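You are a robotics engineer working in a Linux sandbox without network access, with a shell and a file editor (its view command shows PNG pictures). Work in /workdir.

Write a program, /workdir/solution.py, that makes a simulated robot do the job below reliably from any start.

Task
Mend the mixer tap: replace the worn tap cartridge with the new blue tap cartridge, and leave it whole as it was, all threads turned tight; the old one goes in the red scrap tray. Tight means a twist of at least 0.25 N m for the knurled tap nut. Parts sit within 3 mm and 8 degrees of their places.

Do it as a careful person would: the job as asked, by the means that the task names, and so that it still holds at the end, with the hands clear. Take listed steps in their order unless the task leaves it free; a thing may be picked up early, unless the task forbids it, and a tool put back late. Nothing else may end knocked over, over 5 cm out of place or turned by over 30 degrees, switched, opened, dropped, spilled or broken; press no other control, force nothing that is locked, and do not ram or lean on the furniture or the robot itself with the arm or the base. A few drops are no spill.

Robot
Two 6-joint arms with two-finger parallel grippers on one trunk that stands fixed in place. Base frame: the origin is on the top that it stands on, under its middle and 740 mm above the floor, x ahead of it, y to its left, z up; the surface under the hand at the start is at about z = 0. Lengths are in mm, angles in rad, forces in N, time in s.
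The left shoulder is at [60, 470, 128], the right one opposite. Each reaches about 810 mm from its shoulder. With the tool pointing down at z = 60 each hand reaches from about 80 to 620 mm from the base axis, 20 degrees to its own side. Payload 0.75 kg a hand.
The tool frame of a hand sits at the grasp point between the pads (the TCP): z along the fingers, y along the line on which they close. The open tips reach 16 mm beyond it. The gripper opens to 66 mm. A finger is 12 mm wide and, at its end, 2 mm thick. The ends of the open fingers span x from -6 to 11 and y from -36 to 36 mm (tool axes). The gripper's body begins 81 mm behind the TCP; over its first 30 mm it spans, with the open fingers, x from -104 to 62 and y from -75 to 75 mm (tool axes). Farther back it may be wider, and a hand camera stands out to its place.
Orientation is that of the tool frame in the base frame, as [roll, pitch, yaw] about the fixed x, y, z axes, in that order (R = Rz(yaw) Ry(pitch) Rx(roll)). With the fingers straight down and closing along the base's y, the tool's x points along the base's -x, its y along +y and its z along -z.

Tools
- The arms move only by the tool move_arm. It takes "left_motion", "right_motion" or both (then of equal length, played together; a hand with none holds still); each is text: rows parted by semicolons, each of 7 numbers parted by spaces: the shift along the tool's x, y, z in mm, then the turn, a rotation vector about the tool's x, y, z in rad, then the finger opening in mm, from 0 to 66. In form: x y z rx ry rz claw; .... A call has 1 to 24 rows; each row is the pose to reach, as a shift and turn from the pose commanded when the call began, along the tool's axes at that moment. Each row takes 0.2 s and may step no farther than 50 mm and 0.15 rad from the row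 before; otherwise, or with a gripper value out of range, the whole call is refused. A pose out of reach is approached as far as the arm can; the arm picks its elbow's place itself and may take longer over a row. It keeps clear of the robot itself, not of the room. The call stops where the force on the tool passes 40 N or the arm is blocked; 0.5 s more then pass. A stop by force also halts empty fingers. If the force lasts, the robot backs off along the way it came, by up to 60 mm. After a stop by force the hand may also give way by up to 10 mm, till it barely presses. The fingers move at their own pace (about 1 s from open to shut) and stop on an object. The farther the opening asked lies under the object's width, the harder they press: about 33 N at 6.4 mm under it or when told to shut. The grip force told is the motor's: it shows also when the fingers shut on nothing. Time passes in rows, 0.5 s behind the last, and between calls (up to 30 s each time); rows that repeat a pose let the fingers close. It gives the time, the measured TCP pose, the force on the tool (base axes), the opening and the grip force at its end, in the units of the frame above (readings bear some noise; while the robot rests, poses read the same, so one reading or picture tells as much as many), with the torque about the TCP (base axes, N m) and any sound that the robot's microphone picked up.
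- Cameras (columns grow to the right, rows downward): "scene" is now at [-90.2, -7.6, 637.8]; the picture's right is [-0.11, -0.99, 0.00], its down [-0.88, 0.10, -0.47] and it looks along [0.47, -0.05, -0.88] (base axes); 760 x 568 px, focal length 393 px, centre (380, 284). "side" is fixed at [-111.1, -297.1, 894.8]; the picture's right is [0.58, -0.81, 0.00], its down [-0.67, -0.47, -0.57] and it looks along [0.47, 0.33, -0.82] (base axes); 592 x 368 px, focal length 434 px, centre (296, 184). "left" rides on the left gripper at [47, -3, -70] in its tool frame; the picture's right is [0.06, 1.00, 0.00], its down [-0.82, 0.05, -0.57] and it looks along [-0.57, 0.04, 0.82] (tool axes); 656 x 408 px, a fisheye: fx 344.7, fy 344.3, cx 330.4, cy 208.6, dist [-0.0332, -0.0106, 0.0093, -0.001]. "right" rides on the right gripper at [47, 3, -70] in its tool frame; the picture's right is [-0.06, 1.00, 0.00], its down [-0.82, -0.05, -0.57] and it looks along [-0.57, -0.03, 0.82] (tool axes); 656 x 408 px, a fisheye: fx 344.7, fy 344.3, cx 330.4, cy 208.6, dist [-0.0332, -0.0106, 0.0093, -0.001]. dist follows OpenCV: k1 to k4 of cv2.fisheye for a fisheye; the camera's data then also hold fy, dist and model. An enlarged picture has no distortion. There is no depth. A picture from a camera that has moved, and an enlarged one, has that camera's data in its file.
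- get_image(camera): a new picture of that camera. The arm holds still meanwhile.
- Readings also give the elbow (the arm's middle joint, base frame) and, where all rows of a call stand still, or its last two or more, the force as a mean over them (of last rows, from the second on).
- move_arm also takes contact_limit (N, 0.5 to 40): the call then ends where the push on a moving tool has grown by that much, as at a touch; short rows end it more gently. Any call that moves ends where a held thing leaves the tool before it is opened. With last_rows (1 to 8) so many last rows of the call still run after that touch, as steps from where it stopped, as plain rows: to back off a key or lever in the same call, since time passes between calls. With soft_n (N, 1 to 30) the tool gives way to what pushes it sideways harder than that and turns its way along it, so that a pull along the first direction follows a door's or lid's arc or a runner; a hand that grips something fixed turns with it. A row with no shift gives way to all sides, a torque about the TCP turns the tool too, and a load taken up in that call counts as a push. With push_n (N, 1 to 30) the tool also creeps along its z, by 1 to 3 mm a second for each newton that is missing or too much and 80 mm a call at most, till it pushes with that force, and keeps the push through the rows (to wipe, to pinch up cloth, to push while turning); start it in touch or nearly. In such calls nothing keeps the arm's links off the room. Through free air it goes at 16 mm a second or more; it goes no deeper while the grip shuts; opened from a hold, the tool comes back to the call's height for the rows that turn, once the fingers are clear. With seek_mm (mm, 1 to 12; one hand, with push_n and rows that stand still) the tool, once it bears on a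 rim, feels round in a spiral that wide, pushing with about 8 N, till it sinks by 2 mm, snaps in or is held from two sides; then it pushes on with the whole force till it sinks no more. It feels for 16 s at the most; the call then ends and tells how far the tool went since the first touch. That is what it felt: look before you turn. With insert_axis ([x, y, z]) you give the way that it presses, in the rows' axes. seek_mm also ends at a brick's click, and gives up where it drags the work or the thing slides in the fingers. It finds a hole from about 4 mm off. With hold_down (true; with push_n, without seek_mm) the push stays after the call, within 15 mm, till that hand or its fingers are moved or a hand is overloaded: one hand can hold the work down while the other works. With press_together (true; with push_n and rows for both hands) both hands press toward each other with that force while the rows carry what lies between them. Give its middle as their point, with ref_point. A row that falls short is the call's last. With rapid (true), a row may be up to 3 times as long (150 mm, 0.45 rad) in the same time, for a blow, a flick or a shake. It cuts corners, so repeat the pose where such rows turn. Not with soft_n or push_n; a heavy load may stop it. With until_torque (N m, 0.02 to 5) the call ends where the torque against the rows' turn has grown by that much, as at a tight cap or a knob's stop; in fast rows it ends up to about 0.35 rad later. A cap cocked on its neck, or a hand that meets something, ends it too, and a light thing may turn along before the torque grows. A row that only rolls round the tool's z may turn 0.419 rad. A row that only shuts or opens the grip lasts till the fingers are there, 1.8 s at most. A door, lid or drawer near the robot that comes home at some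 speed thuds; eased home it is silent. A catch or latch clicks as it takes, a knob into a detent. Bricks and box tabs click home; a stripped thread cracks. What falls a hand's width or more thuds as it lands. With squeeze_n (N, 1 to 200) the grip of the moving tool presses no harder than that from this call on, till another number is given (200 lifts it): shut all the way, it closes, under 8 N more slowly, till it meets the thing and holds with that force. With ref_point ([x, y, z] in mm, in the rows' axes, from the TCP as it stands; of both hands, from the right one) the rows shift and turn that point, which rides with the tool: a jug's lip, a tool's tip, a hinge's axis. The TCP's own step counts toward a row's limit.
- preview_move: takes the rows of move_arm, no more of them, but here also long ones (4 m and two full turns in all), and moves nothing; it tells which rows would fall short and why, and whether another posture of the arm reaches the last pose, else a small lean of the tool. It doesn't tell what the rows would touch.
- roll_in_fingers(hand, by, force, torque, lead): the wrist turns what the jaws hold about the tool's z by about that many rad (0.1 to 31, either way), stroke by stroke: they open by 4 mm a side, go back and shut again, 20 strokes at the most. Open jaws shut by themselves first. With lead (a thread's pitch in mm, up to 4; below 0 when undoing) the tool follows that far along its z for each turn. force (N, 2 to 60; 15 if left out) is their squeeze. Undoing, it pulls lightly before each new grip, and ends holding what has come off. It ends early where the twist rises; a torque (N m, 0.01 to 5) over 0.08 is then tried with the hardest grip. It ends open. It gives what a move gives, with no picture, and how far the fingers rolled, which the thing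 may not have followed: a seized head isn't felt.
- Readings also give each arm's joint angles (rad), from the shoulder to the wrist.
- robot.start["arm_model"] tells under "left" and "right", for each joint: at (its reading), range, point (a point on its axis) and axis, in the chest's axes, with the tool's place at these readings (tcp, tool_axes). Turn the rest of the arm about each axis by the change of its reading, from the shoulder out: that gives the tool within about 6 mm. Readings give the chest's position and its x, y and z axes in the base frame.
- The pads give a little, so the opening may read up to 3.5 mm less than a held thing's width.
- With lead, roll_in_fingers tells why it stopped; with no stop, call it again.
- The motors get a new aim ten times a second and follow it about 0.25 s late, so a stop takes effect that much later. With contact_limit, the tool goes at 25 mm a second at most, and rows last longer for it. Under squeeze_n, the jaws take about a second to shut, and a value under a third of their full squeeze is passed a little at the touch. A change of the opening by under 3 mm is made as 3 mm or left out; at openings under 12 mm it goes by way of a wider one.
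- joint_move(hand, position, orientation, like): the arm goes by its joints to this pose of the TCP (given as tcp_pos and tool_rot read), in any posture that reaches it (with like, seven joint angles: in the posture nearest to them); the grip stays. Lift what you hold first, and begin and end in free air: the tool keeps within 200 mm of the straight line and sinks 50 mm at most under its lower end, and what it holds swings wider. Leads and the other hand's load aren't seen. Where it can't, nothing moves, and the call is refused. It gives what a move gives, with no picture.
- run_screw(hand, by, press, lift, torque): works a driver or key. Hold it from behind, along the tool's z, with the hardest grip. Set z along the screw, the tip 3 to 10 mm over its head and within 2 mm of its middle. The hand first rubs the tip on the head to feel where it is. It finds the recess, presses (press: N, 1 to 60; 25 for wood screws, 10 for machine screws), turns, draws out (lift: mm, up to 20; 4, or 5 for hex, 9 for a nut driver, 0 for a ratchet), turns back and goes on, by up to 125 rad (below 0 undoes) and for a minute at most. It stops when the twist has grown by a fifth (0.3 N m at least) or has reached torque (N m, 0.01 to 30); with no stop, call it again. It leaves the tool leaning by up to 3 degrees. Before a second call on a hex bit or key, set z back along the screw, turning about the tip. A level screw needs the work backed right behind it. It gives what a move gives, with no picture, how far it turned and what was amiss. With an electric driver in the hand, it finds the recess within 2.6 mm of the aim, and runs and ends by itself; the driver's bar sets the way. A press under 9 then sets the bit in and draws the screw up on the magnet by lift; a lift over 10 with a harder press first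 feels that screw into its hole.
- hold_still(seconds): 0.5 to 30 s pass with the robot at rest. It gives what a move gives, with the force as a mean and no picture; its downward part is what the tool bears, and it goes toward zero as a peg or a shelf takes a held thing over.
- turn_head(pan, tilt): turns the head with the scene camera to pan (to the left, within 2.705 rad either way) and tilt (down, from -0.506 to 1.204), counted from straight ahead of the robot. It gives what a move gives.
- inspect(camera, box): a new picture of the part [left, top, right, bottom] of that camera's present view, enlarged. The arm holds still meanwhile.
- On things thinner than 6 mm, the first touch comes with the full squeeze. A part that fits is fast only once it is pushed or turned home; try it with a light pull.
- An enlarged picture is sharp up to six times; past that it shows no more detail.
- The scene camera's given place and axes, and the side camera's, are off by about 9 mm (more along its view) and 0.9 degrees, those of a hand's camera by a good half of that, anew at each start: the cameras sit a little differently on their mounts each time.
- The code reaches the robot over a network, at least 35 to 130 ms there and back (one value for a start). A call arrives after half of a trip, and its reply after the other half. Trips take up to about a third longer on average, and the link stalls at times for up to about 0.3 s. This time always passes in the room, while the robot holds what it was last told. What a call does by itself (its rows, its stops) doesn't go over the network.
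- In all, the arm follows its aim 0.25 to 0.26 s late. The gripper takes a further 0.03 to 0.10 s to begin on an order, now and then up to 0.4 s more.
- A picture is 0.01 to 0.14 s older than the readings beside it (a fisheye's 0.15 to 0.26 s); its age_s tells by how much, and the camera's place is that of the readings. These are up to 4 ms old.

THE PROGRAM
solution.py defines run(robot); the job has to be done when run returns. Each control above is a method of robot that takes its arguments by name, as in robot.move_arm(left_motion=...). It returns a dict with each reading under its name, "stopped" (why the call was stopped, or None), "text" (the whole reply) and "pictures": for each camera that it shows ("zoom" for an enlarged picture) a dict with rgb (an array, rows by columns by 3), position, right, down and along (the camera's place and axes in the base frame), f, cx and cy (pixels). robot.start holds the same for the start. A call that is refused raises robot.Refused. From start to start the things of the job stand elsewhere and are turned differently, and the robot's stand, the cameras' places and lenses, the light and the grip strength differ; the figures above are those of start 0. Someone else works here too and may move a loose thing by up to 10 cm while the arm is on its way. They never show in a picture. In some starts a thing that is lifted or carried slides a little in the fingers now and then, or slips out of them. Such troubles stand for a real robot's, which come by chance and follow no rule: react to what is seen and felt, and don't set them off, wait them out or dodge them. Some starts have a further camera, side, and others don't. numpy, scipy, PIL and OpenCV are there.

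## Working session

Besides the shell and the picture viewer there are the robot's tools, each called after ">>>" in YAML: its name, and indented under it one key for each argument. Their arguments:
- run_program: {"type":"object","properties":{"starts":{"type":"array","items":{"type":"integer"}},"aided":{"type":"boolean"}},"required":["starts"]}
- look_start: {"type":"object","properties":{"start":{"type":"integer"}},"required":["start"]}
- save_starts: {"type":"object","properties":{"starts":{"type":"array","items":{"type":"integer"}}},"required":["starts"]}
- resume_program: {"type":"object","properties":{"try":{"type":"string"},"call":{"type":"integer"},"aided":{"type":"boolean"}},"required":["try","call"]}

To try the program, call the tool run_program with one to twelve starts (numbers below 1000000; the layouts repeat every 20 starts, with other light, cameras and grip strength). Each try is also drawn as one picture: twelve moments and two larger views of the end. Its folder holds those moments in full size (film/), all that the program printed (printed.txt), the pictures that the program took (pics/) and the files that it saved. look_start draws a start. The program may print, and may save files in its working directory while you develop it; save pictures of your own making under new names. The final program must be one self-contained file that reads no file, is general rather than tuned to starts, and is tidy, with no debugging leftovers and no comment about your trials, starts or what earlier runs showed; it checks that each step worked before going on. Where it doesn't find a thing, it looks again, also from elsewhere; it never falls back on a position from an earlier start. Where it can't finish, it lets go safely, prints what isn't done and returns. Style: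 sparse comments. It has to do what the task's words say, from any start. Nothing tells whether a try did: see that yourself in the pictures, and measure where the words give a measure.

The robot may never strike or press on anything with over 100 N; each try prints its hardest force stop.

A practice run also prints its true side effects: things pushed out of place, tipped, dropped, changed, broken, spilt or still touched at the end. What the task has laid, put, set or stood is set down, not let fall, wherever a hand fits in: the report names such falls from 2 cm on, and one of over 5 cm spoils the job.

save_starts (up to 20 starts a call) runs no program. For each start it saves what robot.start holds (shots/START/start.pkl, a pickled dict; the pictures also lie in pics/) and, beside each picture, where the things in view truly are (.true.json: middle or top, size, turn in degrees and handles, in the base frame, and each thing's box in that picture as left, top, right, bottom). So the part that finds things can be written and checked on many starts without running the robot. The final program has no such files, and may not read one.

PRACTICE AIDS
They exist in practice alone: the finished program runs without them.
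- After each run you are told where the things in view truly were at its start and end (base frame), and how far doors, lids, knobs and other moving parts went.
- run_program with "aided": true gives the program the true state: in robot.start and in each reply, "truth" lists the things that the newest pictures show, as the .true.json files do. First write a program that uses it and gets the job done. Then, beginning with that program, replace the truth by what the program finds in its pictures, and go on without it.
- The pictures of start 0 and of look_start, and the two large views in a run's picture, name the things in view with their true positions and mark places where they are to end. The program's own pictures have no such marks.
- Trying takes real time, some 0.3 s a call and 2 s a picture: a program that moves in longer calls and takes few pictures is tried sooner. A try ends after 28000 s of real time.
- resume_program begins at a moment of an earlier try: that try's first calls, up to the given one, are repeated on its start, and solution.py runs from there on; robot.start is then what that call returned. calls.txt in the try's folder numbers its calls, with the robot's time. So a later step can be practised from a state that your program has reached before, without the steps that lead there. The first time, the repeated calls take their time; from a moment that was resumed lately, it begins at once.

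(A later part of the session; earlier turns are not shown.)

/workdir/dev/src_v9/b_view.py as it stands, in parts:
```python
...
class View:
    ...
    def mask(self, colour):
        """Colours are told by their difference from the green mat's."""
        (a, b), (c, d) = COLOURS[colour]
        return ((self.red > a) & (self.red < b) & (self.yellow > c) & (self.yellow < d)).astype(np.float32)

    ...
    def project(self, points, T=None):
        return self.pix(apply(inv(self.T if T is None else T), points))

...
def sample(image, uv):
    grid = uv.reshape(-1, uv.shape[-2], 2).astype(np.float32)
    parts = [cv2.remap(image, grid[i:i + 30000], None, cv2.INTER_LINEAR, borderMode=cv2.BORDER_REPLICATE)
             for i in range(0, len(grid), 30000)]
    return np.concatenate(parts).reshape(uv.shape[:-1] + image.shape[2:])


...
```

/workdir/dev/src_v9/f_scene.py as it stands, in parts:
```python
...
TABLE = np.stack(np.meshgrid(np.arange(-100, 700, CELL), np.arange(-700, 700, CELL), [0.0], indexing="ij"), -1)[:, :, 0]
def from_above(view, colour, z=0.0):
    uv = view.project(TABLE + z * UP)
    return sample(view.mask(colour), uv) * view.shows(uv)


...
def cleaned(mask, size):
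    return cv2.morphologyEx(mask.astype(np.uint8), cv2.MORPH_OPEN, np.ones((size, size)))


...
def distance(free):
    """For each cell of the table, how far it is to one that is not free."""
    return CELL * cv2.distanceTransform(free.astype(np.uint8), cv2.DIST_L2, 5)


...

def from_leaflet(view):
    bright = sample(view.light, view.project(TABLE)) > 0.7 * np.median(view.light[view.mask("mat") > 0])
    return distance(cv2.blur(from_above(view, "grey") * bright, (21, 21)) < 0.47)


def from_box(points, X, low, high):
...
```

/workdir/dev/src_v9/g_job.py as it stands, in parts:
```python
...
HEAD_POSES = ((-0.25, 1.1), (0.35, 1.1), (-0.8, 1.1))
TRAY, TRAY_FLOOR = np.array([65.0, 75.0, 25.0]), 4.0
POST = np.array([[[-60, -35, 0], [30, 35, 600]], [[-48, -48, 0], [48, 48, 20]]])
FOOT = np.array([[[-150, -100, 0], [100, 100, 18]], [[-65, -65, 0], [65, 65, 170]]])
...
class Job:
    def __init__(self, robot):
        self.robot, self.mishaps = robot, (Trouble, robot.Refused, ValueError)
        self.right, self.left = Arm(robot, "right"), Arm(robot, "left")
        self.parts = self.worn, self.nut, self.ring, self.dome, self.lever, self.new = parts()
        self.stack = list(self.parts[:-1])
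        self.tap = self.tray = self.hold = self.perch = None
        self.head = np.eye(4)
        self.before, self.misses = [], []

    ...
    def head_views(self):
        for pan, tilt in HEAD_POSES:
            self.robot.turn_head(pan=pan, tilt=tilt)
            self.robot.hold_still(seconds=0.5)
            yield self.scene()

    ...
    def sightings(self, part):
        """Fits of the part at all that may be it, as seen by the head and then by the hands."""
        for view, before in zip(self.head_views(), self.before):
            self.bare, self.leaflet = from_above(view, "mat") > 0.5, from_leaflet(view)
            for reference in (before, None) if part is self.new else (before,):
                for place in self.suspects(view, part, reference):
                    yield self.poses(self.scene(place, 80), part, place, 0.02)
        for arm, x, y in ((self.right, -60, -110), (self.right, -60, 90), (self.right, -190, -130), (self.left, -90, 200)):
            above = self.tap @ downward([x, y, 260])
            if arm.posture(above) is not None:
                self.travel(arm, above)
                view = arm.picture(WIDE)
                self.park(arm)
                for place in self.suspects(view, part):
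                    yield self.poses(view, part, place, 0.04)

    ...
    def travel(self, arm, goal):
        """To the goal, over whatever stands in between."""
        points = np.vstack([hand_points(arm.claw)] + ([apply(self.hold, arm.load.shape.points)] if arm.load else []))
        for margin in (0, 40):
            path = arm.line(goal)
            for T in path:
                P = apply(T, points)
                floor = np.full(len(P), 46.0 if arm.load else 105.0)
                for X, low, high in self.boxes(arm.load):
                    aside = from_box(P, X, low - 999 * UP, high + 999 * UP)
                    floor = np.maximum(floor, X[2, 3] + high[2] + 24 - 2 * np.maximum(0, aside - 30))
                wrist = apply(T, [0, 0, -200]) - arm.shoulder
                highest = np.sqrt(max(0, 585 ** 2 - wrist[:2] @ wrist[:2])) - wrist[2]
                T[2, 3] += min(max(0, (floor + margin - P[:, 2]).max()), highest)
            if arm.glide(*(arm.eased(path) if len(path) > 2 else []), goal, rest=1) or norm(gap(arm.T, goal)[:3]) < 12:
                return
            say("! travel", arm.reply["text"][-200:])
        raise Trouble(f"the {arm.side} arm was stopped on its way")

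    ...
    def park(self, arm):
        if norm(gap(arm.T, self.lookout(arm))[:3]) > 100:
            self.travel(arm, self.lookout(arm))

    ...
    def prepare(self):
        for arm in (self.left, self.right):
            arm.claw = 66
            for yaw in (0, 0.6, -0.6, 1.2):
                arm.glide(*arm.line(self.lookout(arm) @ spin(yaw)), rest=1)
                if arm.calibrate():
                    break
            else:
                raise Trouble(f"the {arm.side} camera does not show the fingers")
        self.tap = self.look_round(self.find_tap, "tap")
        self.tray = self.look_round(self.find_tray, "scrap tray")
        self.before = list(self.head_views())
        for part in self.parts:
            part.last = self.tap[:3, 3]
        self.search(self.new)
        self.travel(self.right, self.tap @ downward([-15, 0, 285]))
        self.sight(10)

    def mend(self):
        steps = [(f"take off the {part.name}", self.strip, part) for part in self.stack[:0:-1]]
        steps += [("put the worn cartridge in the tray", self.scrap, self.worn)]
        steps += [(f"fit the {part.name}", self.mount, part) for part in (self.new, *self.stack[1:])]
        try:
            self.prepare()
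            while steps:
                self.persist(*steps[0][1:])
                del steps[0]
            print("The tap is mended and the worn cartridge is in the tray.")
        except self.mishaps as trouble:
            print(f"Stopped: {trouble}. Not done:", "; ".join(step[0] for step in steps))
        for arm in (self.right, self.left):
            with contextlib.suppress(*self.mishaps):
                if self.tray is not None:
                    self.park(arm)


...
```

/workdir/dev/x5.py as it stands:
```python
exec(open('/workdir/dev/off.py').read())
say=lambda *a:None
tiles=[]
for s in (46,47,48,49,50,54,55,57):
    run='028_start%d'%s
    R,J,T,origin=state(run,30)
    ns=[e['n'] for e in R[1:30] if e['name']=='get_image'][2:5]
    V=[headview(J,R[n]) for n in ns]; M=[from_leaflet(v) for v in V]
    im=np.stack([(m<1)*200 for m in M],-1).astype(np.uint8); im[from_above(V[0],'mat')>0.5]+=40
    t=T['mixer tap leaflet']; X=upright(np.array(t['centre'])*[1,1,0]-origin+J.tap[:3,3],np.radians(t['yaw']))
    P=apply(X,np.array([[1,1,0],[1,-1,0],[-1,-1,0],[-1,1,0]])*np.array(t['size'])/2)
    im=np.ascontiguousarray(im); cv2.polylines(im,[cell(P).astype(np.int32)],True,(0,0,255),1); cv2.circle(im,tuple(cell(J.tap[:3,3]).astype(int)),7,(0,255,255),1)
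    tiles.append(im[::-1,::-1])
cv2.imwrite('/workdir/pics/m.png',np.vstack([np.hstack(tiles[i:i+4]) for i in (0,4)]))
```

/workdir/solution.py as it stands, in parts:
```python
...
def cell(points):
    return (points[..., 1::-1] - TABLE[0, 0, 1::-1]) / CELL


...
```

```bash
cd /workdir && cat src/a_geom.py src/b_view.py; cat dev/off.py dev/build.sh
```

```text
"""Mend the mixer tap: strip it, swap the cartridge, build it up again."""
import collections
import contextlib
import copy
import itertools
import re

import cv2
import numpy as np
from scipy.optimize import least_squares
from scipy.spatial.transform import Rotation

inv = np.linalg.inv
norm = np.linalg.norm
DOWN = np.diag([-1.0, 1.0, -1.0])
UP = np.array([0.0, 0.0, 1.0])


class Trouble(Exception):
    """A step did not work."""


class Lost(Trouble):
    """The part is no longer in the fingers."""


# ---------------------------------------------------------------- geometry

def turn(vector):
    return Rotation.from_rotvec(vector).as_matrix()


def rotvec(R):
    return Rotation.from_matrix(R).as_rotvec()


def pose(R=np.eye(3), p=(0, 0, 0)):
    T = np.eye(4)
    T[:3, :3], T[:3, 3] = R, p
    return T


def shift(x=0.0, y=0.0, z=0.0):
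    return pose(p=(x, y, z))


def nudge(v):
    return pose(turn(v[3:6]), v[:3])


def upright(p, yaw=0.0):
    return pose(turn(yaw * UP), p)


def pitch(angle):
    return pose(turn([0, angle, 0]))


def bank(angle):
    return pose(turn([angle, 0, 0]))


def spin(angle):
    return pose(turn(angle * UP))


def downward(p, yaw=0.0):
    return pose(turn(yaw * UP) @ DOWN, p)


def apply(T, points):
    return np.asarray(points, float) @ T[:3, :3].T + T[:3, 3]


def gap(A, B):
    """Shift and turn from pose A to pose B, in the outer frame's axes."""
    return np.r_[B[:3, 3] - A[:3, 3], rotvec(B[:3, :3] @ A[:3, :3].T)]


def blend(A, B, t):
    d = gap(A, B) * t
    return pose(turn(d[3:]) @ A[:3, :3], A[:3, 3] + d[:3])


def heading(T):
    return np.arctan2(T[1, 0], T[0, 0])


def wrap(a):
    return (a + np.pi) % (2 * np.pi) - np.pi


def unit(v):
    return v / norm(v, axis=-1, keepdims=True)


def block(*ranges):
    return np.stack(np.meshgrid(*[np.linspace(*r) for r in ranges]), -1).reshape(-1, len(ranges))


# ---------------------------------------------------------------- pictures

COLOURS = {"mat": ((-0.09, 0.055), (-0.06, 0.1)), "red": ((0.41, 2), (-0.25, 0.15)), "blue": ((-1, 0.07), (-2, -0.2)),
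           "brass": ((0.08, 0.38), (0.24, 2)), "wood": ((0.16, 0.38), (-0.02, 0.22)), "grey": ((0.055, 0.17), (-0.18, -0.01)),
           "warm": ((0.08, 0.38), (0.02, 2))}


class View:
    """An undistorted picture. T: the camera's pose; fresh: the pixels where a missing part may show."""

    def __init__(self, picture):
        self.rgb = picture["rgb"].astype(np.float32)
        self.f = picture["f"]
        self.c = np.array([picture["cx"], picture["cy"]]) - 0.5
        u, _, vt = np.linalg.svd(np.array([picture[k] for k in ("right", "down", "along")], float).T)
        self.T = pose(u @ vt, picture["position"])
        self.h, self.w = self.rgb.shape[:2]
        self.log = np.log(cv2.GaussianBlur(self.rgb, (0, 0), 0.6) + 14)
        r, g, b = np.moveaxis(cv2.GaussianBlur(self.rgb, (0, 0), 0.8) + 6, -1, 0)
        red, yellow = (r - g) / (r + g), (g - b) / (g + b)
        mat = (red < -0.045) & (yellow > -0.01) & (yellow < 0.22) & (g > 35)
        self.light, self.fresh = g, np.ones_like(g)
        self.red = red - np.median(np.r_[red[mat], [-0.11] * 999])
        self.yellow = yellow - np.median(np.r_[yellow[mat], [0.09] * 999])

    def mask(self, colour):
        """Colours are told by their difference from the green mat's."""
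        (a, b), (c, d) = COLOURS[colour]
        return ((self.red > a) & (self.red < b) & (self.yellow > c) & (self.yellow < d)).astype(np.float32)

    def pix(self, q):
        return self.f * q[..., :2] / np.maximum(q[..., 2:], 1.0) + self.c

    def project(self, points, T=None):
        return self.pix(apply(inv(self.T if T is None else T), points))

    def on_plane(self, uv, z):
        uv = np.asarray(uv, float)
        d = np.concatenate([(uv - self.c) / self.f, np.ones(uv.shape[:-1] + (1,))], -1) @ self.T[:3, :3].T
        return self.T[:3, 3] + d * (z - self.T[2, 3]) / d[..., 2:]

    def within(self, other):
        """For each pixel, where the other view shows the same point of the table."""
        return other.project(self.on_plane(np.stack(np.meshgrid(np.arange(self.w), np.arange(self.h)), -1), 0))

    def shows(self, uv, margin=2):
        return (uv > margin).all(-1) & (uv < np.array([self.w, self.h]) - 1 - margin).all(-1)

    def covered(self, points):
        """The pixels within the points' outline."""
        outline = cv2.convexHull(self.project(points).clip(-4000, 4000).astype(np.int32))
        return cv2.fillConvexPoly(np.zeros((self.h, self.w), np.uint8), outline, 1) > 0

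    def normals(self, T, points, along, outward):
        uv = self.project(points, T)
        d = self.project(points + 0.2 * along, T) - uv
        n = unit(np.stack([d[:, 1], -d[:, 0]], 1))
        flip = ((self.project(points + 0.2 * outward, T) - uv) * n).sum(1) < 0
        return uv, np.where(flip[:, None], -n, n)


def sample(image, uv):
    grid = uv.reshape(-1, uv.shape[-2], 2).astype(np.float32)
    parts = [cv2.remap(image, grid[i:i + 30000], None, cv2.INTER_LINEAR, borderMode=cv2.BORDER_REPLICATE)
             for i in range(0, len(grid), 30000)]
    return np.concatenate(parts).reshape(uv.shape[:-1] + image.shape[2:])


def profiles(image, uv, n, steps):
    """Values along each normal, averaged over a strip three pixels wide."""
    side = np.stack([-n[:, 1], n[:, 0]], 1)[:, None]
    line = uv[:, None] + steps[..., None] * n[:, None]
    return sum(sample(image, line + j * side) for j in (-1, 0, 1)) / 3


def edge_middle(image, uv, n):
    """Moves points that lie near a step edge onto it, to a fraction of a pixel."""
    d = profiles(image, uv, n, np.arange(-3, 3.1, 0.5))
    a, b = d[:, :2].mean(1, keepdims=True), d[:, -2:].mean(1, keepdims=True)
    part = (d - b) / np.where(abs(a - b) < 1e-3, 1e-3, a - b)
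    return uv + np.clip(part[:, 2:-2].sum(1) * 0.5 - 2.25, -2, 2)[:, None] * n


def solve(residuals, size=6, soft=0.3):
    scale = np.array([1, 1, 1, 0.005, 0.005, 0.005])[:size]
    return least_squares(residuals, np.zeros(size), loss="soft_l1", f_scale=soft, x_scale=scale, max_nfev=30)


# ---------------------------------------------------------------- camera mount

def finger_outline(width):
    """Points, directions and outer sides of the open fingers' edges, in the tool frame."""
    points, along, outward = [], [], []
    for side in (-1, 1):
        far = np.array([-1.55, side * width / 2, 16])
        near = far + [10.2, side * 0.68, 0]
        for start, d, n, t in ((far, [1, 0, 0], [0, 0, 1], np.linspace(1.5, 8.7, 10)),
                               (far, [-0.167, 0, -1], [-1, -side, 0], np.linspace(2, 28, 20)),
                               (near, [0.249, side * 0.284, -1], [0, 0, 1], np.linspace(1.5, 14, 12))):
            points += list(start + t[:, None] * d)
            along += [d] * len(t)
            outward += [n] * len(t)
    return np.array(points), np.array(along, float), np.array(outward, float)


def fit_mount(view, given, width):
    """The hand camera's true pose in the tool frame, from the fingers in its picture."""
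    P, D, N = finger_outline(width)
    grey = np.log(view.light + 4)
    soft = cv2.GaussianBlur(grey, (0, 0), 2)
    _, n = view.normals(given, P, D, N)
    a = np.arange(-11, 11.1, 0.7)
    grid = np.stack(np.meshgrid(a, a, np.arange(-13, 13.1, 1.3)), -1).reshape(-1, 1, 3)
    uv = view.pix(apply(inv(given), P) - grid)
    score = np.clip(sample(soft, uv + 3 * n) - sample(soft, uv - 3 * n), -0.3, 0.3) * view.shows(uv)
    X = given @ pose(p=grid[score.mean(1).argmax(), 0])
    for reach in (8, 4, 2):
        uv, n = view.normals(X, P, D, N)
        steps = np.arange(-reach - 1, reach + 1.1, 0.5)
        values = profiles(grey, uv, n, steps)
        rise = values[:, 4:] - values[:, :-4]
        seen = edge_middle(view.rgb[..., 1].copy(), uv + steps[2:-2][rise.argmax(1), None] * n, n)
        ok = (rise.max(1) > 0.12) & view.shows(seen, 4)

        def residuals(x):
            moved = X @ nudge(x)
            return np.r_[((view.project(P, moved) - seen) * n).sum(1)[ok], gap(given, moved)[3:] / 0.004]

        fit = solve(residuals)
        X = X @ nudge(fit.x)
    return X if (abs(fit.fun[:-3]) < 0.8).sum() > 0.7 * len(P) else None


# ---------------------------------------------------------------- the tap's board

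BOARD = np.array([70.0, 75.0, 18.0])
SPOUT = np.array([-124.0, 16.0, 85.4])
SCREWS = np.array([[x, y, 18.6] for x in (-58, 58) for y in (-63, 63)])


def board_outline(eye, count):
    points, outward = [], []
    for k in (0, 1):
        for side in (-1, 1):
            p, n = np.zeros((count, 3)), np.zeros((count, 3))
            p[:, k], n[:, k] = side * BOARD[k], side
            p[:, 1 - k] = np.linspace(-0.94, 0.94, count) * BOARD[1 - k]
            p[:, 2] = -0.8 if side * eye[k] > BOARD[k] else BOARD[2] - 1
            points.append(p)
            outward.append(n)
    return np.vstack(points), np.cross(np.vstack(outward), UP), np.vstack(outward)


def search_board(view, T, span):
    P, _, N = board_outline(T[:3, 3], 16)
    wood, green = (cv2.GaussianBlur(view.mask(colour), (0, 0), 2.5) for colour in ("wood", "mat"))
    lean = np.radians(np.arange(-span, span + 0.1, 0.8))
    roll = np.radians(np.arange(-0.8 * span, 0.8 * span + 0.1, 1.6))
    turns = turn(np.stack(np.meshgrid(lean, lean, roll), -1).reshape(-1, 3)) @ T[:3, :3]
    best = (-1.0, T)
    for dz in np.linspace(-1.5, 1.5, 5) * span:
        eye = T[:3, 3] + dz * UP
        inner, outer = (view.pix((P + s * N - eye) @ turns) for s in (-4, 4))
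        score = (sample(wood, inner) * sample(green, outer) * view.shows(outer)).mean(1)
        if score.max() > best[0]:
            best = (score.max(), pose(turns[score.argmax()], eye))
    return best[1]


def find_screws(view, T):
    a = np.arange(-8, 8.01, 0.25)
    grid = np.stack(np.meshgrid(a, a, [0.0]), -1)[:, :, 0]
    r = norm(grid, axis=-1)
    points, seen = [], []
    for screw in SCREWS:
        uv = view.project(screw + grid, T)
        colour = sample(view.rgb, uv) + 6
        warm = (colour[..., 0] - colour[..., 2]) / (colour[..., 0] + colour[..., 2])
        ring, core = warm[(r > 6.5) & (r < 8)], np.median(warm[r < 1.5])
        if view.shows(uv).all() and ring.std() < 0.03 and np.median(ring) - core > 0.1:
            weight = np.clip(2 * (np.median(ring) - warm) / (np.median(ring) - core) - 0.5, 0, 1) * (r < 6.5)
            points.append(screw)
            seen.append(view.project(screw + (grid * weight[..., None]).sum((0, 1)) / weight.sum(), T))
    return np.reshape(points, (-1, 3)), np.reshape(seen, (-1, 2))


def find_spout(view, T):
    """The spout's two long edges: their points, normals and places in the picture."""
    x = np.linspace(-118, -32, 30)
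    P = np.array([[a, side * SPOUT[1], SPOUT[2]] for side in (-1, 1) for a in x])
    uv, n = view.normals(T, P, np.array([1.0, 0, 0]), P * [0, 1, 0])
    steps = np.arange(11, -9.1, -0.5)
    v = profiles(view.log, uv, n, steps)
    change = norm(v[:, 2:] - v[:, :-2], axis=-1)
    peak = (change[:, 1:-1] > 0.12) & (change[:, 1:-1] > change[:, 2:])
    i, k = np.arange(len(P)), peak.argmax(1)
    a, b, c = (change[i, k + j] for j in range(3))
    at = steps[2:-2][k] - 0.25 * np.clip((c - a) / np.maximum(2 * b - a - c, 1e-6), -1, 1)
    ok = peak.any(1) & (abs(at) < 7.5) & view.shows(uv, 4) & (sample(view.red, uv + 10 * n) < 0.37)
    ok = np.tile(ok[:30] & ok[30:] & (abs(at[:30] + at[30:]) < 3.5), 2)
    return P[ok], n[ok], (uv + at[:, None] * n)[ok]


def fit_board(view, guess, span, spout):
    """The camera's pose in the tap's frame and its information matrix, or None."""
    T = search_board(view, guess, span)
    contrast = view.rgb[..., 0] - view.rgb[..., 1]
    for reach in (12, 6, 3, 2):
        P, D, N = board_outline(T[:3, 3], 40)
        uv, n = view.normals(T, P, D, N)
        steps = np.arange(-reach - 3, reach + 3.1, 0.5)
        v = profiles(view.red, uv, n, steps)
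        fall = (v[:, 4:-8] - v[:, 8:-4]) * ((v[:, :-12] > 0.14) & (v[:, :-12] < 0.37) & (v[:, 12:] < 0.06))
        seen = edge_middle(contrast, uv + steps[6:-6][fall.argmax(1), None] * n, n)
        ok = (fall.max(1) > 0.05) & view.shows(seen, 5)
        if ok.sum() < 40:
            return None
        screws, spots = find_screws(view, T) if reach < 4 else (SCREWS[:0], seen[:0])
        Q, m, marks = find_spout(view, T)
        weight = 0.5 * (spout and reach < 4 and abs(T[1, 3]) < 14 and len(Q) > 12)

        def residuals(x):
            moved = T @ nudge(x)
            wide = np.reshape(((view.project(Q, moved) - marks) * m).sum(1), (2, -1))
            return np.r_[((view.project(P, moved) - seen) * n).sum(1)[ok], weight * (wide[0] - wide[1]),
                         2 * (view.project(screws, moved) - spots).ravel(), gap(guess, moved)[:3] / 200]

        fit = solve(residuals)
        T = T @ nudge(fit.x)
    good = abs(fit.fun[:ok.sum()]) < 0.5
    sides = np.bincount(np.flatnonzero(ok)[good] // 40, minlength=4)
    if good.sum() < 55 or good.mean() < 0.75 or np.sort(sides)[1] < 8:
        return None
    return T, fit.jac.T @ fit.jac / 0.4 ** 2


# offline: replays a run up to a call with the run's own solution, then hands its state to the current code
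exec(open('/workdir/dev/lib.py').read())
def show(T): return "[%.1f %.1f %.1f | %.1f %.1f %.1f]" % (*T[:3, 3], *np.degrees([T[0, 2], T[1, 2], np.arctan2(T[1, 0], T[0, 0])]))
say=print
KEYS = {"lever": "mixer lever", "dome": "chrome dome", "ring": "hot limit ring", "nut": "knurled tap nut", "worn cartridge": "worn tap cartridge", "blue cartridge": "blue tap cartridge"}
def state(run,n):
    R=rec(run); st=R[0]; T={}
    for t in st['truth']:
        if 'centre' in t: T[t['name']]=t
    origin=np.array(T['chrome dome']['centre'])*[1,1,0]
    for e in R[1:n+1]:
        for t in e['reply'].get('truth') or []:
            if 'centre' in t: T[t['name']]=t
    class Rb:
        start=st; Refused=RuntimeError
        def true(s,p,tap=None):
            t=T[KEYS[p.name]]; c=np.array(t['centre'])-origin+(0 if tap is not None else J.tap[:3,3])
            return "TRUE c=%.0f %.0f %.0f foot=%.0f yaw=%.0f tilt=%.0f" % (*c, t["foot_top_z"][0], (t["yaw"] + 270) % 360 - 180, t["tilt"])
    J=Job(Rb()); J.tap=R[n]['tap']; J.tray=J.tap@shift(-30,330)
    # head correction
    e=next(e for e in R[1:] if e['name']=='inspect' and e['kw']['camera']=='scene'); w=R[e['n']-1]
    J.robot.get_image=lambda **k:w['reply']; J.robot.inspect=lambda **k:e['reply']
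    import io,contextlib
    with contextlib.redirect_stdout(io.StringIO()): J.find_tap(J.scene())
    return R,J,T,origin
def headview(J,e):
    J.robot.get_image=lambda **k:e['reply']; return J.scene()
#!/bin/bash
# dev/build.sh [RUN CALL]
cd /workdir
( cat src/[a-y]_*.py dev/spy.py; if [ -n "$1" ]; then echo "REPLAY = ('$1', $2)"; else echo "REPLAY = None"; fi; echo "DROPS = ${DROPS:-None}"; cat dev/main.py ) > solution.py
python -m py_compile solution.py
```

```bash
cd /workdir && python - <<'E'
import re
p='src/f_scene.py'; s=open(p).read()
s=s.replace('''def from_leaflet(view):
    bright = sample(view.light, view.project(TABLE)) > 0.7 * np.median(view.light[view.mask("mat") > 0])
    return distance(cv2.blur(from_above(view, "grey") * bright, (21, 21)) < 0.47)
''','''def from_leaflet(view):
    bright = sample(view.light, view.project(TABLE)) > 0.7 * np.median(view.light[view.mask("mat") > 0])
    paper = cv2.blur(from_above(view, "grey") * bright, (21, 21)) > 0.47
    return distance(cleaned(cv2.dilate(paper.astype(np.uint8), np.ones((3, 3))), 25) == 0)
''')
open(p,'w').write(s)
E
python dev/x5.py
```

```text
(no output)
```

View /workdir/start0/pics/000_side.png

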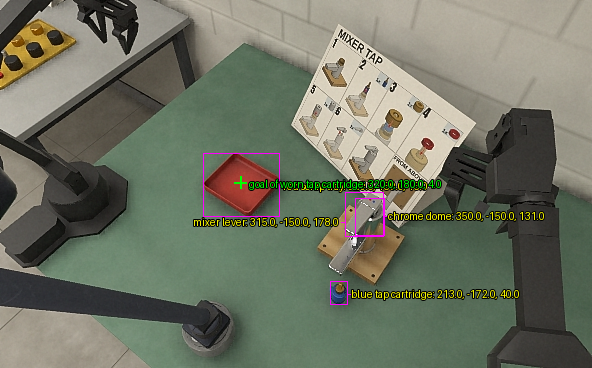

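View /workdir/pics/m.png

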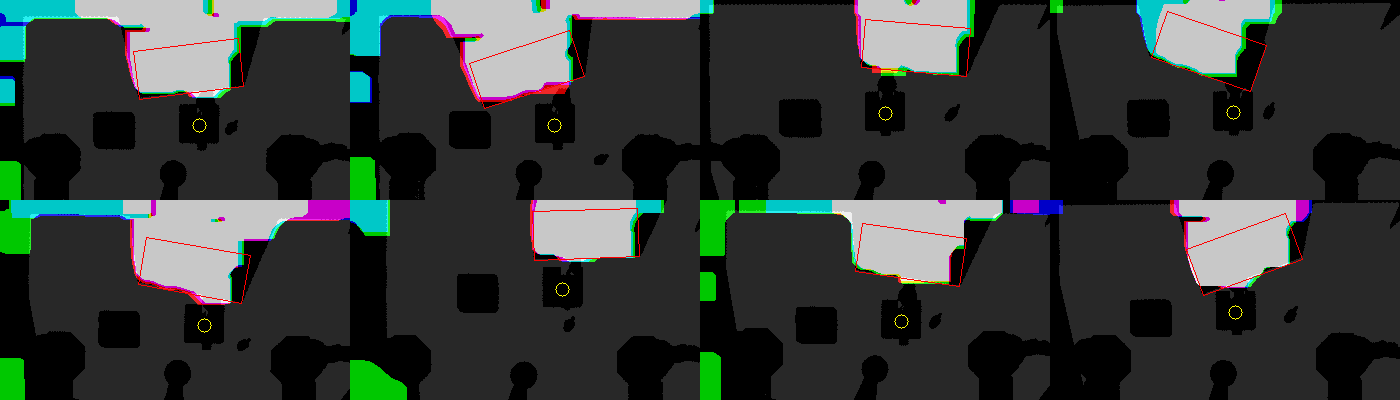

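```bash
cd /workdir && python - <<'E'
p='src/f_scene.py'; s=open(p).read()
s=s.replace('''    paper = cv2.blur(from_above(view, "grey") * bright, (21, 21)) > 0.47
    return distance(cleaned(cv2.dilate(paper.astype(np.uint8), np.ones((3, 3))), 25) == 0)
''','''    paper = cv2.blur(from_above(view, "grey") * bright, (21, 21)) > 0.47
    return distance(cleaned(cleaned(~paper, 25) == 0, 21) == 0)
''')
open(p,'w').write(s)
E
python dev/x5.py
```

```text
(no output)
```

View /workdir/pics/m.png

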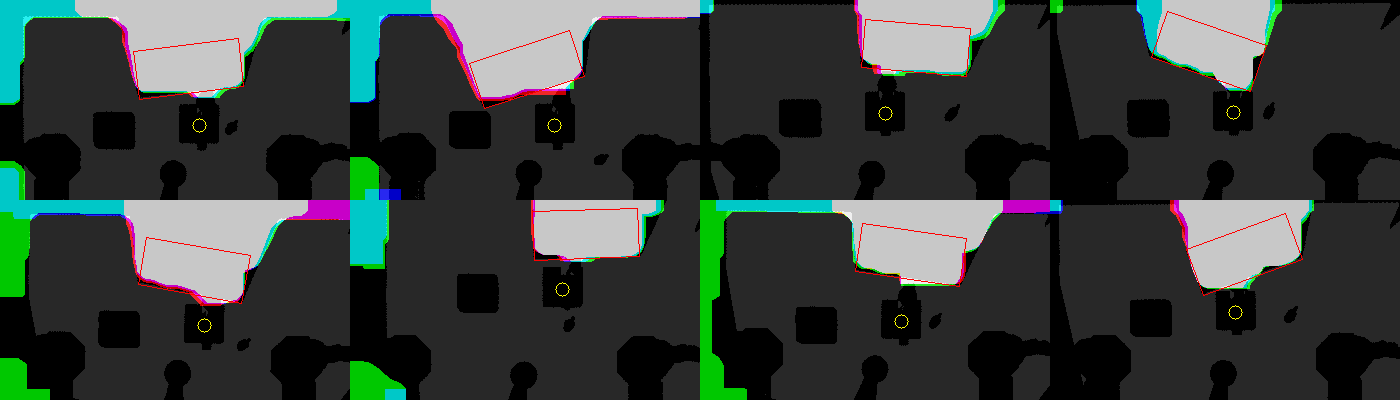

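```bash
cd /workdir && python - <<'E'
p='src/g_job.py'; s=open(p).read()
def rep(a,b):
    global s
    assert s.count(a)==1,(a,s.count(a))
    s=s.replace(a,b)
rep('''            self.bare, self.leaflet = from_above(view, "mat") > 0.5, from_leaflet(view)
''','')
rep('''        self.before = list(self.head_views())
''','''        self.before = list(self.head_views())
        self.bare = from_above(self.before[0], "mat") > 0.5
        self.leaflet = np.min([from_leaflet(view) for view in self.before], 0)
''')
rep('''        self.tap = self.tray = self.hold = self.perch = None
''','''        self.tap = self.tray = self.bare = self.leaflet = self.hold = self.perch = None
''')
rep('''                floor = np.full(len(P), 46.0 if arm.load else 105.0)
''','''                floor = np.maximum(46 if arm.load else 105, LEAFLET + 24 - 8 * np.maximum(0, sample(self.leaflet, cell(P)[None])[0] - 15))
''')
rep('''TRAY, TRAY_FLOOR = np.array([65.0, 75.0, 25.0]), 4.0
''','''TRAY, TRAY_FLOOR, LEAFLET = np.array([65.0, 75.0, 25.0]), 4.0, 265.0
''')
rep('''                if self.tray is not None:
                    self.park(arm)''','''                if self.before:
                    self.park(arm)''')
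open(p,'w').write(s)
E
grep -n "self.bare\|self.leaflet" src/*.py dev/spy.py dev/main.py; DROPS='{"all":0.12}' dev/build.sh; tail -3 solution.py
```

```text
src/g_job.py:18:        self.tap = self.tray = self.bare = self.leaflet = self.hold = self.perch = None
src/g_job.py:95:                likely = before is not None or place[0] > 0 and norm(place) > 90 and sample(self.leaflet, cell(place)[None, None]) > 0
src/g_job.py:236:        return min(sample(self.leaflet, cell(points)[None]).min(), *(from_box(points, *box).min() for box in self.obstacles(part)))
src/g_job.py:253:        free = (self.bare & ~things) | (from_above(view, "mat") > 0.5)
src/g_job.py:261:        cost += short(self.leaflet, 145) + 20 * short(self.leaflet, 110) + 20 * short(norm(TABLE, axis=-1), 140)
src/g_job.py:291:                floor = np.maximum(46 if arm.load else 105, LEAFLET + 24 - 8 * np.maximum(0, sample(self.leaflet, cell(P)[None])[0] - 15))
src/g_job.py:651:        self.bare = from_above(self.before[0], "mat") > 0.5
src/g_job.py:652:        self.leaflet = np.min([from_leaflet(view) for view in self.before], 0)
        print("calls", spy.n)
    except Exception:
        say(traceback.format_exc()); print(traceback.format_exc()[-600:])
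```

>>> run_program:
  starts: [50,58,59,60,61,62,63,64,65,66,67,68]
  aided: true

```text
start 50: the program ran to its end; ended at 1157 s after 840 calls; force stops 0; side effects: none; picture: runs/029_start50/film.png
truly, at the start (base frame, mm): blue tap cartridge middle [117.0, -248.0, 40.0], turned 154.0 degrees; chrome dome middle [200.0, -100.0, 131.0], turned -90.0 degrees; mixer lever middle [165.0, -100.0, 178.0], turned -90.0 degrees; red scrap tray top [170.0, 230.0, 4.0], turned -90.0 degrees; red scrap tray middle [170.0, 230.0, 13.0], turned -90.0 degrees; mixer tap leaflet middle [422.0, -60.0, 133.0], turned -100.0 degrees
truly, at the end (base frame, mm): blue tap cartridge middle [198.0, -100.0, 140.0], turned -89.0 degrees; hot limit ring middle [200.0, -100.0, 148.0], turned 30.0 degrees; chrome dome middle [201.0, -99.0, 131.0], turned 77.0 degrees; mixer lever middle [50.0, -176.0, 51.0], turned 46.0 degrees; worn tap cartridge middle [158.0, 236.0, 44.0], turned -90.0 degrees; red scrap tray top [170.0, 230.0, 4.0], turned -90.0 degrees; red scrap tray middle [170.0, 230.0, 13.0], turned -90.0 degrees; mixer tap leaflet middle [422.0, -60.0, 133.0], turned -100.0 degrees
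Stopped: the right arm was stopped on its way. Not done: fit the lever
calls 840

start 58: the program ran to its end; ended at 550 s after 461 calls; force stops 0; side effects: none; picture: runs/029_start58/film.png
truly, at the start (base frame, mm): blue tap cartridge middle [243.0, -249.0, 40.0], turned 22.0 degrees; chrome dome middle [250.0, -50.0, 131.0], turned -90.0 degrees; mixer lever middle [216.0, -50.0, 178.0], turned -90.0 degrees; red scrap tray top [220.0, 280.0, 4.0], turned -90.0 degrees; mixer tap leaflet middle [548.0, -74.0, 133.0], turned -87.0 degrees; red scrap tray middle [220.0, 280.0, 13.0], turned -90.0 degrees
truly, at the end (base frame, mm): blue tap cartridge middle [248.0, -50.0, 140.0], turned -90.0 degrees; chrome dome middle [250.0, -49.0, 131.0], turned -89.0 degrees; mixer lever middle [216.0, -50.0, 178.0], turned -90.0 degrees; worn tap cartridge middle [205.0, 288.0, 44.0], turned -90.0 degrees; red scrap tray top [220.0, 280.0, 4.0], turned -90.0 degrees; red scrap tray middle [220.0, 280.0, 13.0], turned -90.0 degrees
The tap is mended and the worn cartridge is in the tray.
calls 461

start 59: the program ran to its end; ended at 553 s after 456 calls; force stops 0; side effects: none; picture: runs/029_start59/film.png
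truly, at the start (base frame, mm): blue tap cartridge middle [186.0, -234.0, 40.0], turned 33.0 degrees; chrome dome middle [250.0, -50.0, 131.0], turned -90.0 degrees; mixer lever middle [215.0, -50.0, 178.0], turned -90.0 degrees; red scrap tray top [220.0, 280.0, 4.0], turned -90.0 degrees; mixer tap leaflet middle [503.0, -92.0, 133.0], turned -84.0 degrees; red scrap tray middle [220.0, 280.0, 13.0], turned -90.0 degrees
truly, at the end (base frame, mm): blue tap cartridge middle [248.0, -50.0, 140.0], turned -89.0 degrees; chrome dome middle [251.0, -50.0, 131.0], turned -89.0 degrees; mixer lever middle [215.0, -50.0, 178.0], turned -90.0 degrees; worn tap cartridge middle [211.0, 284.0, 44.0], turned -95.0 degrees; red scrap tray top [220.0, 280.0, 4.0], turned -90.0 degrees; red scrap tray middle [220.0, 280.0, 13.0], turned -90.0 degrees; mixer tap leaflet middle [503.0, -92.0, 133.0], turned -84.0 degrees
The tap is mended and the worn cartridge is in the tray.
calls 456

start 60: the program ran to its end; ended at 852 s after 658 calls; force stops 0; side effects: none; picture: runs/029_start60/film.png
truly, at the start (base frame, mm): blue tap cartridge middle [213.0, -172.0, 40.0], turned -172.0 degrees; chrome dome middle [350.0, -150.0, 131.0], turned -90.0 degrees; mixer lever middle [316.0, -150.0, 178.0], turned -90.0 degrees; red scrap tray top [320.0, 180.0, 4.0], turned -90.0 degrees; red scrap tray middle [320.0, 180.0, 13.0], turned -90.0 degrees
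truly, at the end (base frame, mm): blue tap cartridge middle [348.0, -149.0, 140.0], turned -89.0 degrees; chrome dome middle [350.0, -151.0, 131.0], turned -90.0 degrees; mixer lever middle [316.0, -150.0, 178.0], turned -90.0 degrees; worn tap cartridge middle [314.0, 185.0, 44.0], turned -1.0 degrees; red scrap tray top [320.0, 180.0, 4.0], turned -90.0 degrees; red scrap tray middle [320.0, 180.0, 13.0], turned -90.0 degrees
The tap is mended and the worn cartridge is in the tray.
calls 658

start 61: the program ran to its end; ended at 787 s after 605 calls; force stops 0; side effects: none; picture: runs/029_start61/film.png
truly, at the start (base frame, mm): blue tap cartridge middle [260.0, -246.0, 40.0], turned 42.0 degrees; chrome dome middle [300.0, -100.0, 131.0], turned -90.0 degrees; mixer lever middle [266.0, -100.0, 178.0], turned -90.0 degrees; red scrap tray top [270.0, 230.0, 4.0], turned -90.0 degrees; mixer tap leaflet middle [497.0, 7.0, 133.0], turned -94.0 degrees; red scrap tray middle [270.0, 230.0, 13.0], turned -90.0 degrees
truly, at the end (base frame, mm): blue tap cartridge middle [298.0, -100.0, 140.0], turned -89.0 degrees; chrome dome middle [300.0, -100.0, 131.0], turned -115.0 degrees; mixer lever middle [266.0, -100.0, 178.0], turned -90.0 degrees; worn tap cartridge middle [262.0, 242.0, 44.0], turned -89.0 degrees; red scrap tray top [270.0, 230.0, 4.0], turned -90.0 degrees; red scrap tray middle [270.0, 230.0, 13.0], turned -90.0 degrees
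The tap is mended and the worn cartridge is in the tray.
calls 605

start 62: the program ran to its end; ended at 984 s after 652 calls; force stops 1, the hardest at 40 N; side effects: none; picture: runs/029_start62/film.png
truly, at the start (base frame, mm): blue tap cartridge middle [174.0, -222.0, 40.0], turned 169.0 degrees; chrome dome middle [200.0, -100.0, 131.0], turned -90.0 degrees; mixer lever middle [166.0, -100.0, 178.0], turned -90.0 degrees; red scrap tray top [170.0, 230.0, 4.0], turned -90.0 degrees; mixer tap leaflet middle [433.0, -46.0, 133.0], turned -93.0 degrees; red scrap tray middle [170.0, 230.0, 13.0], turned -90.0 degrees
truly, at the end (base frame, mm): blue tap cartridge middle [198.0, -100.0, 140.0], turned -89.0 degrees; chrome dome middle [200.0, -101.0, 131.0], turned -89.0 degrees; mixer lever middle [166.0, -101.0, 178.0], turned -89.0 degrees; worn tap cartridge middle [155.0, 241.0, 44.0], turned -87.0 degrees; red scrap tray top [170.0, 230.0, 4.0], turned -90.0 degrees; red scrap tray middle [170.0, 230.0, 13.0], turned -90.0 degrees; mixer tap leaflet middle [433.0, -46.0, 133.0], turned -93.0 degrees
The tap is mended and the worn cartridge is in the tray.
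calls 652

start 63: the program ran to its end; ended at 808 s after 664 calls; force stops 0; side effects: none; picture: runs/029_start63/film.png
truly, at the start (base frame, mm): blue tap cartridge middle [104.0, -254.0, 40.0], turned -64.0 degrees; chrome dome middle [250.0, -50.0, 131.0], turned -90.0 degrees; mixer lever middle [216.0, -50.0, 178.0], turned -90.0 degrees; red scrap tray top [220.0, 280.0, 4.0], turned -90.0 degrees; mixer tap leaflet middle [471.0, -128.0, 133.0], turned -103.0 degrees; red scrap tray middle [220.0, 280.0, 13.0], turned -90.0 degrees
truly, at the end (base frame, mm): blue tap cartridge middle [248.0, -50.0, 140.0], turned -89.0 degrees; chrome dome middle [251.0, -49.0, 131.0], turned -91.0 degrees; mixer lever middle [216.0, -50.0, 178.0], turned -90.0 degrees; worn tap cartridge middle [212.0, 281.0, 44.0], turned 92.0 degrees; red scrap tray top [220.0, 280.0, 4.0], turned -90.0 degrees; red scrap tray middle [220.0, 280.0, 13.0], turned -90.0 degrees; mixer tap leaflet middle [471.0, -128.0, 133.0], turned -103.0 degrees
The tap is mended and the worn cartridge is in the tray.
calls 664

start 64: the program ran to its end; ended at 765 s after 606 calls; force stops 0; side effects: none; picture: runs/029_start64/film.png
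truly, at the start (base frame, mm): blue tap cartridge middle [119.0, -328.0, 40.0], turned -171.0 degrees; chrome dome middle [250.0, -50.0, 131.0], turned -90.0 degrees; mixer lever middle [215.0, -50.0, 178.0], turned -90.0 degrees; red scrap tray top [220.0, 280.0, 4.0], turned -90.0 degrees; mixer tap leaflet middle [470.0, 3.0, 133.0], turned -88.0 degrees; red scrap tray middle [220.0, 280.0, 13.0], turned -90.0 degrees
truly, at the end (base frame, mm): blue tap cartridge middle [248.0, -50.0, 140.0], turned -89.0 degrees; chrome dome middle [250.0, -51.0, 131.0], turned -91.0 degrees; mixer lever middle [215.0, -50.0, 178.0], turned -90.0 degrees; worn tap cartridge middle [210.0, 290.0, 44.0], turned -91.0 degrees; red scrap tray top [220.0, 280.0, 4.0], turned -90.0 degrees; red scrap tray middle [220.0, 280.0, 13.0], turned -90.0 degrees
The tap is mended and the worn cartridge is in the tray.
calls 606

start 65: the program ran to its end; ended at 682 s after 546 calls; force stops 0; side effects: none; picture: runs/029_start65/film.png
truly, at the start (base frame, mm): blue tap cartridge middle [127.0, -115.0, 40.0], turned 137.0 degrees; chrome dome middle [250.0, -150.0, 131.0], turned -90.0 degrees; mixer lever middle [216.0, -150.0, 178.0], turned -90.0 degrees; red scrap tray top [220.0, 180.0, 4.0], turned -90.0 degrees; mixer tap leaflet middle [474.0, -280.0, 133.0], turned -100.0 degrees; red scrap tray middle [220.0, 180.0, 13.0], turned -90.0 degrees
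truly, at the end (base frame, mm): blue tap cartridge middle [248.0, -150.0, 140.0], turned -90.0 degrees; chrome dome middle [250.0, -149.0, 131.0], turned -89.0 degrees; mixer lever middle [216.0, -150.0, 178.0], turned -90.0 degrees; worn tap cartridge middle [209.0, 192.0, 44.0], turned -90.0 degrees; red scrap tray top [220.0, 180.0, 4.0], turned -90.0 degrees; mixer tap leaflet middle [474.0, -280.0, 133.0], turned -100.0 degrees; red scrap tray middle [220.0, 180.0, 13.0], turned -90.0 degrees
The tap is mended and the worn cartridge is in the tray.
calls 546

start 66: the program ran to its end; ended at 569 s after 479 calls; force stops 0; side effects: none; picture: runs/029_start66/film.png
truly, at the start (base frame, mm): blue tap cartridge middle [178.0, -224.0, 40.0], turned -26.0 degrees; chrome dome middle [200.0, -100.0, 131.0], turned -90.0 degrees; mixer lever middle [166.0, -100.0, 178.0], turned -90.0 degrees; red scrap tray top [170.0, 230.0, 4.0], turned -90.0 degrees; mixer tap leaflet middle [428.0, -59.0, 133.0], turned -83.0 degrees; red scrap tray middle [170.0, 230.0, 13.0], turned -90.0 degrees
truly, at the end (base frame, mm): blue tap cartridge middle [198.0, -100.0, 140.0], turned -89.0 degrees; chrome dome middle [200.0, -100.0, 131.0], turned -90.0 degrees; mixer lever middle [166.0, -100.0, 178.0], turned -90.0 degrees; worn tap cartridge middle [156.0, 238.0, 44.0], turned -2.0 degrees; red scrap tray top [170.0, 230.0, 4.0], turned -90.0 degrees; red scrap tray middle [170.0, 230.0, 13.0], turned -90.0 degrees
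The tap is mended and the worn cartridge is in the tray.
calls 479

start 67: the program ran to its end; ended at 760 s after 614 calls; force stops 0; side effects: none; picture: runs/029_start67/film.png
truly, at the start (base frame, mm): blue tap cartridge middle [55.0, -275.0, 40.0], turned -77.0 degrees; chrome dome middle [200.0, -100.0, 131.0], turned -90.0 degrees; mixer lever middle [166.0, -100.0, 178.0], turned -90.0 degrees; red scrap tray top [170.0, 230.0, 4.0], turned -90.0 degrees; red scrap tray middle [170.0, 230.0, 13.0], turned -90.0 degrees
truly, at the end (base frame, mm): blue tap cartridge middle [198.0, -99.0, 140.0], turned -91.0 degrees; chrome dome middle [200.0, -99.0, 131.0], turned -90.0 degrees; mixer lever middle [166.0, -100.0, 178.0], turned -90.0 degrees; worn tap cartridge middle [154.0, 241.0, 44.0], turned -90.0 degrees; red scrap tray top [170.0, 230.0, 4.0], turned -90.0 degrees; red scrap tray middle [170.0, 230.0, 13.0], turned -90.0 degrees
The tap is mended and the worn cartridge is in the tray.
calls 614

start 68: the program ran to its end; ended at 859 s after 567 calls; force stops 0; side effects: none; picture: runs/029_start68/film.png
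truly, at the start (base frame, mm): blue tap cartridge middle [232.0, -306.0, 40.0], turned -105.0 degrees; chrome dome middle [250.0, -50.0, 131.0], turned -90.0 degrees; mixer lever middle [216.0, -50.0, 178.0], turned -90.0 degrees; red scrap tray top [220.0, 280.0, 4.0], turned -90.0 degrees; mixer tap leaflet middle [511.0, -173.0, 133.0], turned -95.0 degrees; red scrap tray middle [220.0, 280.0, 13.0], turned -90.0 degrees
truly, at the end (base frame, mm): blue tap cartridge middle [230.0, -307.0, 40.0], turned -108.0 degrees; knurled tap nut middle [4.0, -131.0, 14.0], turned -158.0 degrees; hot limit ring middle [281.0, -181.0, 5.0], turned 90.0 degrees; chrome dome middle [101.0, -146.0, 31.0], turned -90.0 degrees; mixer lever middle [191.0, -218.0, 7.0], turned -90.0 degrees; worn tap cartridge middle [153.0, 74.0, 40.0], turned -90.0 degrees; red scrap tray top [220.0, 280.0, 4.0], turned -90.0 degrees; red scrap tray middle [220.0, 280.0, 13.0], turned -90.0 degrees; mixer tap leaflet middle [511.0, -173.0, 133.0], turned -95.0 degrees
Stopped: the worn cartridge could not be picked up. Not done: put the worn cartridge in the tray; fit the blue cartridge; fit the nut; fit the ring; fit the dome; fit the lever
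calls 567
```

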